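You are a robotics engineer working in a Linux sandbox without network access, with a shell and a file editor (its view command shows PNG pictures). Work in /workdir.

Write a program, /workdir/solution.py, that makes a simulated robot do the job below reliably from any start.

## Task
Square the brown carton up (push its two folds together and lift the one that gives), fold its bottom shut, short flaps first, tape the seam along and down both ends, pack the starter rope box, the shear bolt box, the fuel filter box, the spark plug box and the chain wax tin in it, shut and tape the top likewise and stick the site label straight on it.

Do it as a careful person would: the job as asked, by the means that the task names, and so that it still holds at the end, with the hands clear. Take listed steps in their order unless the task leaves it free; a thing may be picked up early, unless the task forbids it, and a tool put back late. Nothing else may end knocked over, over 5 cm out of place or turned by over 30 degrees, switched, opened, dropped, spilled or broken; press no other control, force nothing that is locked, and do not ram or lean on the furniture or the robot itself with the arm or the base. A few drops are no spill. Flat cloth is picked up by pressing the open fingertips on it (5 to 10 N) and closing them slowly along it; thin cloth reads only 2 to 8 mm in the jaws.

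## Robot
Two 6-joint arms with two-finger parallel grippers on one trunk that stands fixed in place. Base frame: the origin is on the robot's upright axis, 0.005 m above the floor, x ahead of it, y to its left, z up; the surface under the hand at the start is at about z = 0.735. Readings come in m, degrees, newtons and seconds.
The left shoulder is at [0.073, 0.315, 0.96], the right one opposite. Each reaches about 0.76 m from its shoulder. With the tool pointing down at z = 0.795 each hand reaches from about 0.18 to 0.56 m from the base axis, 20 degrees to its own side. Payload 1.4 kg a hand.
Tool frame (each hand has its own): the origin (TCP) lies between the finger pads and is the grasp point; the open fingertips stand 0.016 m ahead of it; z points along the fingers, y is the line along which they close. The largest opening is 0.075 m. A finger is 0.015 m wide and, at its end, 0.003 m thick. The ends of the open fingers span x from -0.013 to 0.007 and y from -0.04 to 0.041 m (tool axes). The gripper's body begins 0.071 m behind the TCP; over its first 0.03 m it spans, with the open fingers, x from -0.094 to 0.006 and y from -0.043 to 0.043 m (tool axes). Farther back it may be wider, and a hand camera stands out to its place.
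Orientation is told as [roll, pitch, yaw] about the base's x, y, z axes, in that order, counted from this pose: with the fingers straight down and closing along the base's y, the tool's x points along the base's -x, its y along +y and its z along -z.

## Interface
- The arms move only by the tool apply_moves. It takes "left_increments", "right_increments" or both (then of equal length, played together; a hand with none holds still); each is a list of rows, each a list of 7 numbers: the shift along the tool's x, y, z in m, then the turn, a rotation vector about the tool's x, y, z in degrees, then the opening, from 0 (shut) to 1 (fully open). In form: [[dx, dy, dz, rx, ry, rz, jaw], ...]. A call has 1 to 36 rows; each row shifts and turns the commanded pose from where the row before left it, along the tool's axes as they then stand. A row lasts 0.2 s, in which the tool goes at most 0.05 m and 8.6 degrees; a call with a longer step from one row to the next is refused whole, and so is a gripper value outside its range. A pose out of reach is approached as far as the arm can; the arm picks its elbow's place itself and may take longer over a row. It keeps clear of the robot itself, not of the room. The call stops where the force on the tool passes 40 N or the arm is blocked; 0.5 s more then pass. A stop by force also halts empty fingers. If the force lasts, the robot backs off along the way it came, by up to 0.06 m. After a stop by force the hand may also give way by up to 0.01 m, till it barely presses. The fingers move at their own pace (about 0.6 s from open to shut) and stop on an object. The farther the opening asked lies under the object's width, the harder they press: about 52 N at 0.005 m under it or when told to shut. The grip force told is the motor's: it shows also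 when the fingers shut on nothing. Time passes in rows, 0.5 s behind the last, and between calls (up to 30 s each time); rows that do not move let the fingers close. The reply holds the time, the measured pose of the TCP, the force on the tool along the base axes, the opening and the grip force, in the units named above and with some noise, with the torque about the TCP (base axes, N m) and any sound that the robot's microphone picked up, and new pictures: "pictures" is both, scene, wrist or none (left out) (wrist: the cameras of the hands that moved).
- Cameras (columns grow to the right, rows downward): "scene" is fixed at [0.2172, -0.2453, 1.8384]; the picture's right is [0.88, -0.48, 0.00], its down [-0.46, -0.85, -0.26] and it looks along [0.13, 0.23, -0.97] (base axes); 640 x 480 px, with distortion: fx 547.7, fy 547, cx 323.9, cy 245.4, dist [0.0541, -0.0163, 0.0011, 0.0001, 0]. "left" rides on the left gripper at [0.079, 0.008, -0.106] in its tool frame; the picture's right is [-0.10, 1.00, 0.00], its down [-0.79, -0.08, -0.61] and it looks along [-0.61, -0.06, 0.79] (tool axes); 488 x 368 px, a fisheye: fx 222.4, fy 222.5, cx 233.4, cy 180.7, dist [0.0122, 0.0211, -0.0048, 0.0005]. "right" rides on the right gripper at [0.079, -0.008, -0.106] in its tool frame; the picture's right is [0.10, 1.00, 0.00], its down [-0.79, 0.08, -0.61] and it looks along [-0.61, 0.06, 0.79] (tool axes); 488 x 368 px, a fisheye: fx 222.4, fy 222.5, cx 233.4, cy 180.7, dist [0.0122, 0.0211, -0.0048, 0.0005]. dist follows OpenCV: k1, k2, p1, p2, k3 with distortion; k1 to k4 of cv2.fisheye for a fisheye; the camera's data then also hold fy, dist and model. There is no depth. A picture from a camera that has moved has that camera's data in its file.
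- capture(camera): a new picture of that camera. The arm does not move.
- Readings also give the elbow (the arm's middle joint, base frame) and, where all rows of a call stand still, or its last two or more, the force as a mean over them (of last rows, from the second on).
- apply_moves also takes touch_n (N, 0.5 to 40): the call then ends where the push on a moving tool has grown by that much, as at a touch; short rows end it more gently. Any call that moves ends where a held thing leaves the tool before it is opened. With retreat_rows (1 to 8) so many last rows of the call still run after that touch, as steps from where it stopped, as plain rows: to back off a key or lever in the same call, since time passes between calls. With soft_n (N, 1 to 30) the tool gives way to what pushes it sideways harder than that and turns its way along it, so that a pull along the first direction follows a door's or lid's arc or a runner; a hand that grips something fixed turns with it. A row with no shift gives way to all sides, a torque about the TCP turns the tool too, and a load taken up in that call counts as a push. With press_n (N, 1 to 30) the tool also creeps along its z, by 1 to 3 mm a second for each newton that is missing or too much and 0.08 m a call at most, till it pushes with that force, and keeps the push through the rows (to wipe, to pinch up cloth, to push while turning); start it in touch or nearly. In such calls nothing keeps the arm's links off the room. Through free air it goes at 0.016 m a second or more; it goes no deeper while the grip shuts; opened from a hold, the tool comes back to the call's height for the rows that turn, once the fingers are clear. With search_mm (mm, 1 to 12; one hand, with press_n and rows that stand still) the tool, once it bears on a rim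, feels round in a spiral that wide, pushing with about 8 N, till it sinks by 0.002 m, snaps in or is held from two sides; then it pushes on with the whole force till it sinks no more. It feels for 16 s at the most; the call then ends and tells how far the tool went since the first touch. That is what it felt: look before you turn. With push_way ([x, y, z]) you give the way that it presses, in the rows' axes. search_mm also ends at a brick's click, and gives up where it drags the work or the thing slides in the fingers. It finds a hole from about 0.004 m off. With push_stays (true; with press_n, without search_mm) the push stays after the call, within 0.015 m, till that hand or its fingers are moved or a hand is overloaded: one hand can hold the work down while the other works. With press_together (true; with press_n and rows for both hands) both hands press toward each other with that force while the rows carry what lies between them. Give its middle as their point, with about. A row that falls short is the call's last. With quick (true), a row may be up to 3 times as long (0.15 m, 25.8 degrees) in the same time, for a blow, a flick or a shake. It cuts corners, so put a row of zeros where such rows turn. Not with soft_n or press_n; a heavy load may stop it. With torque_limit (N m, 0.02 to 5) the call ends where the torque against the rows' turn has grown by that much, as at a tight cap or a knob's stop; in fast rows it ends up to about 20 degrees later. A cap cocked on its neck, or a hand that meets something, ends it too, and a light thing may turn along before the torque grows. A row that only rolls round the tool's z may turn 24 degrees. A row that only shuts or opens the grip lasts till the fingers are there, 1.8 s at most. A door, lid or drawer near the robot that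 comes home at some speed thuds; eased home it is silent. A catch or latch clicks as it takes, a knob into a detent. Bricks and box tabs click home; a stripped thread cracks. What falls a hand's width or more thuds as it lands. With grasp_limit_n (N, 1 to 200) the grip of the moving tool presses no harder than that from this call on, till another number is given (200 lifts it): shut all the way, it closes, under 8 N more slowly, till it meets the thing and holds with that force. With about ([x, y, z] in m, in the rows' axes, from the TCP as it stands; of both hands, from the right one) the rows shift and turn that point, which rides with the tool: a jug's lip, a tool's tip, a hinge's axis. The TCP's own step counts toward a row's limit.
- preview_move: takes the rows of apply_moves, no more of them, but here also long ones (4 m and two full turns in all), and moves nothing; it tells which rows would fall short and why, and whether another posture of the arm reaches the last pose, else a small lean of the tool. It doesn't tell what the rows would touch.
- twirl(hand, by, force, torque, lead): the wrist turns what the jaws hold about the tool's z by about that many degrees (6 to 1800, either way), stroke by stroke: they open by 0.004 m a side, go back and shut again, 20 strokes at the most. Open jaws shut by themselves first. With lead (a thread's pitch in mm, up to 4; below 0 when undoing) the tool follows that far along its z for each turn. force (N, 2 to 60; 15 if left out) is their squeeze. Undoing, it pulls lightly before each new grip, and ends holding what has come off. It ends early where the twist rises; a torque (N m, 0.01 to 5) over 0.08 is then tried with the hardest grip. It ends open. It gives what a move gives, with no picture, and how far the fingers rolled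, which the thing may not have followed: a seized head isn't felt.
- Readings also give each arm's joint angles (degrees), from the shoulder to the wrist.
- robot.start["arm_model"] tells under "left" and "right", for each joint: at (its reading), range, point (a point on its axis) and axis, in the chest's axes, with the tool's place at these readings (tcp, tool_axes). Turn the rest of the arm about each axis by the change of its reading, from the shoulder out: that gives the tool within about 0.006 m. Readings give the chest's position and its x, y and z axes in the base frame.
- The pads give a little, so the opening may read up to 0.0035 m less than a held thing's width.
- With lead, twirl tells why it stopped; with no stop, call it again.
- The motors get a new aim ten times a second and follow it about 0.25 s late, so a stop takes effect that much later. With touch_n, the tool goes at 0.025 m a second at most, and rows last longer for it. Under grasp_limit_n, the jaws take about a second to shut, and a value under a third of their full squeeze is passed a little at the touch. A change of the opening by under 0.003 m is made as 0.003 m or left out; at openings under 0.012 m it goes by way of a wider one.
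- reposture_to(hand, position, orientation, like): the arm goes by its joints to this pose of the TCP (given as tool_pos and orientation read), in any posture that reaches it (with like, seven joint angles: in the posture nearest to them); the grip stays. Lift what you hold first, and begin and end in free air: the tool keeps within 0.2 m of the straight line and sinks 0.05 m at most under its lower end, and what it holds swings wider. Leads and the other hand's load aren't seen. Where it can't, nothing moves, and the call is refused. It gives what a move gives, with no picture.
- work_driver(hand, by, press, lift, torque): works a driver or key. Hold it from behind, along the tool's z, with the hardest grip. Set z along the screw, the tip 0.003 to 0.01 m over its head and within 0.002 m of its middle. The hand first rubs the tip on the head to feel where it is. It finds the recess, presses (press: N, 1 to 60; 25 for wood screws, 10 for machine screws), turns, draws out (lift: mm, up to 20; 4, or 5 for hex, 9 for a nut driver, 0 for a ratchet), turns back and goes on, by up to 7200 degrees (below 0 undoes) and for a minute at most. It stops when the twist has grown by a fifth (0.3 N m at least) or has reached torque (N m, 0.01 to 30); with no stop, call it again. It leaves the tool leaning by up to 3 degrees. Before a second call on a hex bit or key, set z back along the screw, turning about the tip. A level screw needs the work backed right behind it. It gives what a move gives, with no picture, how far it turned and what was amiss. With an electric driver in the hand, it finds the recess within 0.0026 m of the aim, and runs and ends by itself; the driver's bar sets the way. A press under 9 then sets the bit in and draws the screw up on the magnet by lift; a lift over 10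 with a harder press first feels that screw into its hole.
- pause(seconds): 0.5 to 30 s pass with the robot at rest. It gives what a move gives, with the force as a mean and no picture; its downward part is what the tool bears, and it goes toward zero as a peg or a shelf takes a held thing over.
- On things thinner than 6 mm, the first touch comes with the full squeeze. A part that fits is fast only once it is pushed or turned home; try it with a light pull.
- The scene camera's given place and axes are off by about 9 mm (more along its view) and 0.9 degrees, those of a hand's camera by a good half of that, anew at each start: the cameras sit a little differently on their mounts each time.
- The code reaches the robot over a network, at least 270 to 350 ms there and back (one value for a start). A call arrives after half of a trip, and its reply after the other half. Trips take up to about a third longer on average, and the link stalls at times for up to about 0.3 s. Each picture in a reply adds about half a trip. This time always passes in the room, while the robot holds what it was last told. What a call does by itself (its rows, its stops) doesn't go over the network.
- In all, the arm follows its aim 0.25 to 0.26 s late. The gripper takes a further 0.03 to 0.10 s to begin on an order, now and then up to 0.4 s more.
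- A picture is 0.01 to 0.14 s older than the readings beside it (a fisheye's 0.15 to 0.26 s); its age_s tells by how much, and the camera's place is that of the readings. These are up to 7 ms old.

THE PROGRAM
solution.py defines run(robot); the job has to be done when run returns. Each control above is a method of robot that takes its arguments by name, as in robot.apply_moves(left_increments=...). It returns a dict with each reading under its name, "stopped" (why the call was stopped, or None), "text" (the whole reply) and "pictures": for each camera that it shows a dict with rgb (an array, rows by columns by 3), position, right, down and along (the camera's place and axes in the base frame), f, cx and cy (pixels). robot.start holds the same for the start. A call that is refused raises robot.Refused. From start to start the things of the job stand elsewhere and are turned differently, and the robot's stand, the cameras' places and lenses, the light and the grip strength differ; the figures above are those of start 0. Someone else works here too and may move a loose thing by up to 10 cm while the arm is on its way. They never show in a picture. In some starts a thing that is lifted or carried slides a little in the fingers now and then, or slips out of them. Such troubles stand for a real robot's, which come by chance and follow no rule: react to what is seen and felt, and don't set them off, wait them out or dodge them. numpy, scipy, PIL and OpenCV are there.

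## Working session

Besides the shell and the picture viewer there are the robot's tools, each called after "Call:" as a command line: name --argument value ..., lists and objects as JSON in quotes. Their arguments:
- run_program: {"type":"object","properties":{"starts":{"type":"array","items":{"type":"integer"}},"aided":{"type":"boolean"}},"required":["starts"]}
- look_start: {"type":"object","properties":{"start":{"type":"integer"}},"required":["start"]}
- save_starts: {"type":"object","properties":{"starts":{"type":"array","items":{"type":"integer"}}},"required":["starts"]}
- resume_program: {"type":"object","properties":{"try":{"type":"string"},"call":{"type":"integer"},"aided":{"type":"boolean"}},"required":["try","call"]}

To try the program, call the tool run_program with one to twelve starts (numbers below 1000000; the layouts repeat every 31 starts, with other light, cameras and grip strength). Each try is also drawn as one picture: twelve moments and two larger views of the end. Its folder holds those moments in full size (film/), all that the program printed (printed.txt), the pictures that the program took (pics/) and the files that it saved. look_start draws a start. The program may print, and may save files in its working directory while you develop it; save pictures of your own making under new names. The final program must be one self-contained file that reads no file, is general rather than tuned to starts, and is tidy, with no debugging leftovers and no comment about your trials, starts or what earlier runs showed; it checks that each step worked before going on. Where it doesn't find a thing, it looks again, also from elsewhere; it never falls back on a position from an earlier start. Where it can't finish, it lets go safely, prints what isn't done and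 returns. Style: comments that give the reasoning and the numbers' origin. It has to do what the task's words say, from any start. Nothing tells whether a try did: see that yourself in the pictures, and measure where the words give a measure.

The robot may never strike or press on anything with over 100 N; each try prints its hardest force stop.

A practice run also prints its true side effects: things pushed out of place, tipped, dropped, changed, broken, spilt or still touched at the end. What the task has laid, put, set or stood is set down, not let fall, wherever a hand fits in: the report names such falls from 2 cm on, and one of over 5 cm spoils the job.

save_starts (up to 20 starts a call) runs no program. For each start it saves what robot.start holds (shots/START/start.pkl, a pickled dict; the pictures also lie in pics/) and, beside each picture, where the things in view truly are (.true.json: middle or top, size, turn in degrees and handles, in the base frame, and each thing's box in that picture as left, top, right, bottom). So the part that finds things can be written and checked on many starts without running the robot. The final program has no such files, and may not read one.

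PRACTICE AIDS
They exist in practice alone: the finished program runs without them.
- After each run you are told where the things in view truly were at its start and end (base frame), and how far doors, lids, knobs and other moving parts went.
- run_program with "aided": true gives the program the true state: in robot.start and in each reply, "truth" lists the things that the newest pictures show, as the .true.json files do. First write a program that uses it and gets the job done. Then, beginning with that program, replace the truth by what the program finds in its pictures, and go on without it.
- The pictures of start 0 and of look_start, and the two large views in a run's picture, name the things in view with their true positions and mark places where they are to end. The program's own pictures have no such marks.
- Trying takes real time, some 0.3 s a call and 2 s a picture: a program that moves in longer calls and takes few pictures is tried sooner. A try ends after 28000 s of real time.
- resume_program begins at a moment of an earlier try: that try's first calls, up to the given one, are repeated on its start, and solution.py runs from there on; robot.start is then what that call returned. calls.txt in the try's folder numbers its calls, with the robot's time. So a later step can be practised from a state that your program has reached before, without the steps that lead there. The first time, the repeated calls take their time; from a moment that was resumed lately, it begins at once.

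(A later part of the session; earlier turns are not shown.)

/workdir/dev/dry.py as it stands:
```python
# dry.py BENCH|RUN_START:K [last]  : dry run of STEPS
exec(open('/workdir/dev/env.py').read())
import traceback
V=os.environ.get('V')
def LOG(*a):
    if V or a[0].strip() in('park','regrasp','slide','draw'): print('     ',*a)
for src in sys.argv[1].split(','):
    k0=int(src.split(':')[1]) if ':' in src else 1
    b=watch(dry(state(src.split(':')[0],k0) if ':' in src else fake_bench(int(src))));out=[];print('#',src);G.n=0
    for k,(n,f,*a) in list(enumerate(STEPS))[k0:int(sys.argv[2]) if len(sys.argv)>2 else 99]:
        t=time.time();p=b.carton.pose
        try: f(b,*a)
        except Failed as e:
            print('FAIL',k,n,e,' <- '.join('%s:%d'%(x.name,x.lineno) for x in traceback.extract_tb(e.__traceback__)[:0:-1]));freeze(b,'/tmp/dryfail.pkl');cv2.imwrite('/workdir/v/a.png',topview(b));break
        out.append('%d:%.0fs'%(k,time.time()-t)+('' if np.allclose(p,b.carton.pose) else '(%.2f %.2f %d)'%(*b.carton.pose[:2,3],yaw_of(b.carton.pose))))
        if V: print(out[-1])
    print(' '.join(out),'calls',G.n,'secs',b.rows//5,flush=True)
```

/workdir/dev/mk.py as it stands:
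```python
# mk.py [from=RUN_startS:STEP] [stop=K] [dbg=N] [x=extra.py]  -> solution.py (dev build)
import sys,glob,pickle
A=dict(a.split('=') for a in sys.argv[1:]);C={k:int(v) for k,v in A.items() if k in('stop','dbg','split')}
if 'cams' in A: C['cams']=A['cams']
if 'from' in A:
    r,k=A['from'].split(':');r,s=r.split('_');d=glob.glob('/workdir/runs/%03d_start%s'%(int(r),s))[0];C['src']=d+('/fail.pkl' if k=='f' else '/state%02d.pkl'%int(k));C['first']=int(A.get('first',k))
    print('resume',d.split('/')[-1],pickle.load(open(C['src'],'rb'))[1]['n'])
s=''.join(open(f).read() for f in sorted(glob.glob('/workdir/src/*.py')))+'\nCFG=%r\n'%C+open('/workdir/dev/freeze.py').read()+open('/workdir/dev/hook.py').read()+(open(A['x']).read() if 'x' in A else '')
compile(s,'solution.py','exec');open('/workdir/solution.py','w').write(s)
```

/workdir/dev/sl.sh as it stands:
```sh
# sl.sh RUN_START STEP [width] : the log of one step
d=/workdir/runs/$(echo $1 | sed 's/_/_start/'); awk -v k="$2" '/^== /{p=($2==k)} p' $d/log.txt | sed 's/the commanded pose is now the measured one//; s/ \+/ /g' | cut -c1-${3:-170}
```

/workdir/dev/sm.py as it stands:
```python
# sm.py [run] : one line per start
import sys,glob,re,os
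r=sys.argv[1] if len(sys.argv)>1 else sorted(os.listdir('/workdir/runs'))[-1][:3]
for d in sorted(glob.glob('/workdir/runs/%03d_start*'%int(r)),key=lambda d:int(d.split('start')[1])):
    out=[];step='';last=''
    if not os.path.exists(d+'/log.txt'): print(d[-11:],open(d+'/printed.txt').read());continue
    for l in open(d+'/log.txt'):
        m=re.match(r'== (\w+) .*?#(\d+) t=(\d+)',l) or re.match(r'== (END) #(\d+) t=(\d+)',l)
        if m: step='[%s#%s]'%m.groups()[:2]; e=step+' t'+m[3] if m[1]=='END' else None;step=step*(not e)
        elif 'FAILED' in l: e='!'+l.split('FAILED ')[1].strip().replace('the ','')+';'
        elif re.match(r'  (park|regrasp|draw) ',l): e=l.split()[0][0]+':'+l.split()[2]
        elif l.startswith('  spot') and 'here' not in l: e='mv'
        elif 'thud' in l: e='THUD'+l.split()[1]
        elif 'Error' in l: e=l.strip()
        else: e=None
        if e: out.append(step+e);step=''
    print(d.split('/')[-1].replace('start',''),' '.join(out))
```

```bash
cd /workdir && sh dev/sl.sh 132_33 15 160 | head -12; python3 dev/sm.py 132; cat src/k_flaps.py src/n_label.py
```

```text
== 15 tape the top #309 t=0 cpu=1
 fit #311 tape gun [ 0.683 -0.399] [29] m0.74 554 d[-13 -5 -1] 
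 fit #313 tape gun [ 0.683 -0.398] [29] m0.72 609 d[0 1 0] 
 draw tape gun
 fit #315 tape gun [ 0.626 -0.39 ] [29] m0.76 563 d[12 -3 0] 
 fit #317 tape gun [ 0.625 -0.39 ] [29] m0.70 580 d[-1 0 0] 
 take tape gun |r e[-1 0 -3] 0d F[-2 1 2] g21
 fit #323 carton [0.467 0.005] [-159 88 56 95 61 114] m0.67 961 d[ 0 -1 1] bbf=90 btf=52 ftf=52 lbf=89 ltf=92 lw=91 rtf=91 brown=[0.45, 0.079] 20
 gauge #324 tape gun [ 1.133 -0.766 1.574] 0.7655 270.2 [1.37 2.621 1.138]
 shut (18, 48, 14) |l e[-3 -5 -3] 1d F[ 0 -1 20] g34 bbf=90 btf=90 fbf=90 ftf=90 lbf=89 ltf=92 lw=91 brown=[0.45, 0.079] 20
 start 1 False |r e[9 4 7] 2d F[ 5 1 -3] g21 lw=91 brown=[0.45, 0.079] 20
 far_wall 1 False |r e[-2 -2 -6] 1d F[ 3 2 -4] g21 lw=91 brown=[0.45, 0.079] 20
132_33 [15#309]d:gun [END#379] t1265


# ---------------------------------------------------------------- folding the flaps

WAY_BACK = 6  # so many of a path's last aims let the flap rise again
HALF_FOLDED = 48  # where a flap comes to rest that has been pushed level


def hinge_of(top, flap, arm):
    """The frame in the hinge of a flap that is on an arm's side; odd ones are short."""
    return top @ (shift(0, arm.side * LONG / 2, -CARD) if flap % 2 else shift(y=arm.side * SHORT / 2))


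def fold_stages(flap):
    """The flap's angle, the push (a crease takes about 1.8 N m a metre), and how far the fingertip
    is out and up from where it pushes."""
    push = 4.5 if flap % 2 else 7
    return [(0, 0, 0.012, 0.06), (0, 0, 0.012, 0), (0, 0, 0, 0), (4, push / 2, 0, 0),
            *((angle, push, 0, 0) for angle in range(15, 91, 15)), (91, 1.3 * push, 0, 0),
            (75, push / 3, 0, 0), (60, 0, 0, 0), (45, 0, 0, 0), (35, 0, 0.004, 0), (25, 0, 0.012, 0),
            (15, 0, 0.012, 0.06)]


def folding_paths(top, flap, arm):
    for pitch, lean in itertools.product((15, 28, 3), (30, 40)):
        yield abs(pitch - 15) / 1e4 + (lean - 30) / 3000, [
            astride(hinge_of(top, flap, arm), arm, apply(turn(X, angle), [0, CARD + out, 0.056]) + up * Z,
                    (push * cos(angle), push * sin(max(angle, 20))), pitch, lean, 0.036)
            for angle, push, out, up in fold_stages(flap)]


def backing_paths(top, flap, arm, folded):
    """The other hand takes the push: low on its own flap, or on the wall once that flap is folded."""
    height, rise, gap, leans = (-0.014, 1, OPENING, (48, 57)) if folded else (0.02, 1.5, 0.05, (20, 28))
    for pitch, lean in itertools.product((15, 28, 3), leans):
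        yield abs(pitch - 15) / 1e4 + (lean - leans[0]) / 3000, [
            astride(hinge_of(top, flap, arm), arm, np.array([0, CARD + out, height + rise * up]),
                    (push * cos(angle), 0), pitch, lean, gap) for angle, push, out, up in fold_stages(flap)]


def overfolding_paths(top, arm):
    """Bent right down into the carton, the short flaps spring back to level. The fingers are shut
    and have their straight side toward the hinge."""
    for yaw in (90, 82, 74):
        def at(angle, force, out=0.0):
            pitch = np.interp(angle, [61, 90, 140, 155], [46, 36, 23, 16])
            flap = hinge_of(top, 1, arm) @ turn(X, arm.side * angle)
            tip = apply(flap, [0, arm.side * (CARD + out + 0.0075 * abs(cos(pitch + angle))), 0.054])
            return Aim(hand(tip, yaw_of(top) - arm.side * yaw, pitch), 0, -arm.side * force * flap[:3, 1])
        yield (90 - yaw) / 3000, [
            at(35, 0, 0.06), at(42, 0), at(55, 2), *(at(angle, 4.5) for angle in (70, 85, 100, 120, 140, 155)),
            at(140, 1), at(120, 0), at(100, 0), at(75, 0), at(50, 0, 0.03), at(35, 0, 0.06)]


def flap_needs(bench, height, short):
    """The left flap goes first."""
    top = placed(0, 0, height, 90 * short)
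    return [Need(arm, list(paths)) for arm in bench.arms for paths in
            [folding_paths(top, short, arm), backing_paths(top, short, arm, arm is bench.left),
             overfolding_paths(top, arm)][:2 + short]]


def push_flaps(bench, paths_for, flaps, angle):
    """Follow paths after which some flaps should rest at an angle. Held down for some seconds, a
    crease springs back less. Returns views of the carton."""
    carton = bench.carton
    paths = bench.reach_for_carton(paths_for, "fold the flaps")
    bench.move({arm: path[:-WAY_BACK] for arm, path in paths.items()}, speed=0.055, rest=25)
    LOG('  folded', STATE(bench), TRUE())
    short_by = max(arm.miss[2] for arm in paths)
    bench.move({arm: path[-WAY_BACK:] for arm, path in paths.items()}, speed=0.06)
    if short_by > 0.025:
        raise Failed("a flap did not give")
    carton.flaps[flaps] = angle
    views = bench.views_of(carton.body[:3, 3], bench.arms)
    bench.find(carton, views)
    return views


def fold_flaps(bench):
    """Push the flaps on both sides level, one after the other: pushed at once, only the weaker of
    them would give. Returns their numbers."""
    carton = bench.carton
    flaps = [(round(yaw_of(inv(carton.pose) @ ahead(carton.pose)) / 90) + 1 + arm.side) % 4 for arm in bench.arms]
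    for worker, flap in zip(bench.arms, flaps):
        def paths_for(arm):
            top = ahead(carton.top)
            return (folding_paths(top, flap, arm) if arm is worker else
                    backing_paths(top, flap, arm, carton.flaps[flap ^ 2] > HALF_FOLDED / 2))
        if carton.flaps[flap] < HALF_FOLDED - 12:
            views = push_flaps(bench, paths_for, flap, HALF_FOLDED)
            unfolded = carton.at(carton.pose)
            unfolded.flaps[flap] = 0
            stands = coloured(views, "card", *(apply(carton.pose, each.faces) for each in (unfolded, carton)))
            LOG('  stands', stands)
            if stands > 0.3:
                carton.become(unfolded)
                raise Failed("a flap still stands")
    return flaps


# ---------------------------------------------------------------- the label

# The label is pinched by its faces, at the end that stands out of the feeder. The fingers dip by a
# little more than their wedge, so that they can bring that end down on the carton; the rest of the
# label then hangs at HANG degrees. The hand may be turned in the label's plane and lie on either side.
PINCH, DIP, HANG = -0.043, 30, 43
LABEL_GRIPS = [(abs(yaw) / 6000, turn(Y, DIP) @ hand(0 * Z, yaw - roll, 0, roll))
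               for yaw in (15, 0, -15, -30, -45, -60) for roll in (90, -90)]
# The leaflet shows it in the middle of a long flap; out of reach, another place on the top will do.
LABEL_PLACES = [(np.hypot(x, y) / 8, shift(x, 0.03 - y, CARD)) for x in (0, 0.04, -0.04, 0.02, -0.02) for y in (0, 0.03)]


def peeling_path(label, grip):
    """The fingers rise as they shut, since they bend the label's end up."""
    return [Aim(label.pose @ shift(PINCH + x, 0, z - 0.003) @ grip, gap) for x, z, gap in (
        (-0.04, 0.03, 0.03), (-0.03, 0, 0.03), (0, 0, 0.03), *[(0.003, 0.007, 0)] * 2,
        (-0.03, 0.005, 0), (-0.04, 0.03, 0), (-0.04, 0.11, 0))]


def laying_path(place, grip):
    """The label's far end lands first and the rest is swung down about it; the fingers draw out."""
    def at(angle, gap=0.0, x=0.0, y=0.0, z=0.0):
        return Aim(place @ shift(LABEL_HALF[0] + x, y, z) @ turn(Y, angle) @ shift(PINCH - LABEL_HALF[0])
                   @ turn(Y, -angle) @ grip, gap)
    return [at(HANG, z=0.05), *(at(angle) for angle in (HANG, 30, 17, 5)),
            *[at(5, 0.012, z=0.004)] * 3, at(5, 0.012, -0.032, 0, 0.006), at(5, 0.012, -0.032, 0.1, 0.03)]


def dabbing_paths(place, spots):
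    """Two fingertips press on each of some spots."""
    for yaw, pitch in itertools.product((80, 65, 95, 50), (30, 40, 50)):
        def at(x, y, z, force=0):
            return touching(place, [x, y, z - 0.003], hand(0 * Z, yaw, pitch), [0.006, 0, TIP], -force * Z, 0.019)
        yield abs(yaw - 80) / 5000 + (pitch - 30) / 5000, [
            at(*spots[0], 0.05),
            *(at(*spot, *how) for spot in spots for how in ((0.012, 0), (0, 0), (0, 6), (0, 6), (0, 0), (0.012, 0))),
            at(*spots[-1], 0.05)]


def label_grips(bench, blocks):
    return [(cost + AMPLE - min(spare, AMPLE), grip) for cost, grip in LABEL_GRIPS
            for spare in [room(bench.left, peeling_path(bench.label, grip), blocks, Load())] if spare > 0]


def label_needs(bench, height, places=LABEL_PLACES[:1]):
    grips = label_grips(bench, bench.obstacles(bench.label, bench.carton, *bench.loose))
    return [Need(bench.left, [(cost + extra, laying_path(shift(z=height) @ place, grip))
                              for cost, grip in grips for extra, place in places]),
            Need(bench.right, list(dabbing_paths(shift(z=height), [(0.08, 0.05)])))]


def lay_label(bench):
    """The right hand holds the label's middle down while the left one comes off its glue."""
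    left, right = bench.arms
    carton, label = bench.carton, bench.label

    def best_hold(place, grip):
        blocks, lay = bench.obstacles(carton), laying_path(ahead(carton.top) @ place, grip)
        spare, beside = room(left, lay, blocks, Load()), swept_by(left, lay[4:5], Load())
        return rate(dabbing_paths(ahead(carton.top) @ place, [(0.038, 0), (0.002, 0)]), lambda path: min(
            spare, room(right, path, blocks), 3 * room(right, path[:9], beside)) if spare > 0 else spare)

    def best_place(grip):
        return rate(LABEL_PLACES, lambda place: best_hold(place, grip).room)

    if bench.label_place is not None:
        return
    if not left.load.blocks:
        bench.loose = []  # the gun is back in its place
        bring(bench, LENGTHWISE, label_needs(bench, carton.top[2, 3], LABEL_PLACES[:6:2]))
        grip = choose(label_grips(bench, bench.obstacles(label)), lambda grip: best_place(grip).room, "take the label")
        from_afar = bench.views_of(label.pose[:3, 3], [left], 0.28)
        bench.find(label, from_afar)
        bench.reach_for(label, lambda: {left: peeling_path(label, grip)})
        label.refit(from_afar + bench.look([left]))  # from here alone it is seen almost edge on
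        path = peeling_path(label, grip)
        bench.move({left: path[:3]}, speed=0.05)
        for aim in path[3:]:
            with contextlib.suppress(Failed):  # once a finger is on its glue, there is no way back
                bench.move({left: [aim]}, speed=0.04, grasp_limit_n=20)
            LOG('  peel', STATE(bench, [left]))
        if coloured(bench.look([left]), "white", apply(label.pose, sheet(0, 0.05, -0.03, 0.03))) > 0.5:
            raise Failed("the label is still on the feeder")
        hanging = [block(0, 0.1, -0.04, 0.04, -0.01, 0.01, inv(grip) @ turn(Y, HANG))]
        left.load = Load(seat=inv(grip), blocks=hanging, balls=balls_on(hanging))
        LOG('  label grip', [k for k, (_, each) in enumerate(LABEL_GRIPS) if each is grip], best_place(grip)[1])
    grip = inv(left.load.seat)
    place = needed(best_place(grip).option, "lay the label")
    hold = carried(inv(ahead(carton.top)), best_hold(place, grip).option)
    bench.find(carton, bench.views_of(carton.top[:3, 3], [right], 0.33, 15))
    lay = bench.reach_for(carton, lambda: {left: laying_path(ahead(carton.top) @ place, grip)})[left]
    hold = carried(ahead(carton.top), hold)
    bench.move({left: lay[:5]}, speed=0.05)
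    left.load, bench.label_place = Load(), place
    try:
        bench.travel({right: hold[0]})
        bench.move({right: hold[:11]}, speed=0.05)
    finally:
        bench.move({left: lay[5:]}, speed=0.04)
    bench.move({right: hold[11:]}, speed=0.05)


def see_label(bench):
    """Find the label on the carton's top; returns how far it is askew."""
    carton = bench.carton
    views = bench.views_of(carton.top[:3, 3], bench.arms, 0.33)
    bench.find(carton, views)
    found = fit(views, lambda v: {"white": apply(ahead(carton.top) @ bench.label_place @ placed(*v), LABEL_SHEET)},
                [0, 0, 0, 0], [0.02, 0.02, 0.005, 10], FROM_AFAR)
    LOG('  label', found[:3], G.truth.get('site label', {}).get('yaw'), TRUE()[-28:])
    if found.match < 0.4:
        raise Failed("the label is not to be seen on the carton")
    bench.label_place = bench.label_place @ placed(*found.values * [1, 1, 0, 1])
    return abs(yaw_of(bench.label_place))


def press_label(bench):
    see_label(bench)
    spots = list(itertools.product((-0.038, 0, 0.038), (0, -0.024, 0.024)))
    bench.move(bench.reach_for_carton(lambda arm: dabbing_paths(ahead(bench.carton.top) @ bench.label_place, spots),
                                      "press the label on", [bench.right]), speed=0.05)
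    if (askew := see_label(bench)) > 5:
        print(f"The label is {askew:.0f} degrees askew.")
```

```bash
cd /workdir && python3 dev/dry.py 20 | tail -3; python3 dev/mk.py dbg=0; cp -r src /tmp/src_bak19
```

```text
        park fuel filter box
        slide [-0. -0. -0.]
1:11s(0.38 -0.11 -91) 2:2s(0.38 -0.10 -90) 3:3s 4:4s(0.42 -0.13 -179) 5:1s 6:7s 7:4s(0.42 -0.12 180) 8:4s(0.36 -0.03 -90) 9:2s 10:2s 11:3s 12:6s 13:3s 14:7s(0.44 -0.03 -161) 15:2s 16:1s 17:3s 18:2s 19:0s calls 229 secs 843
```

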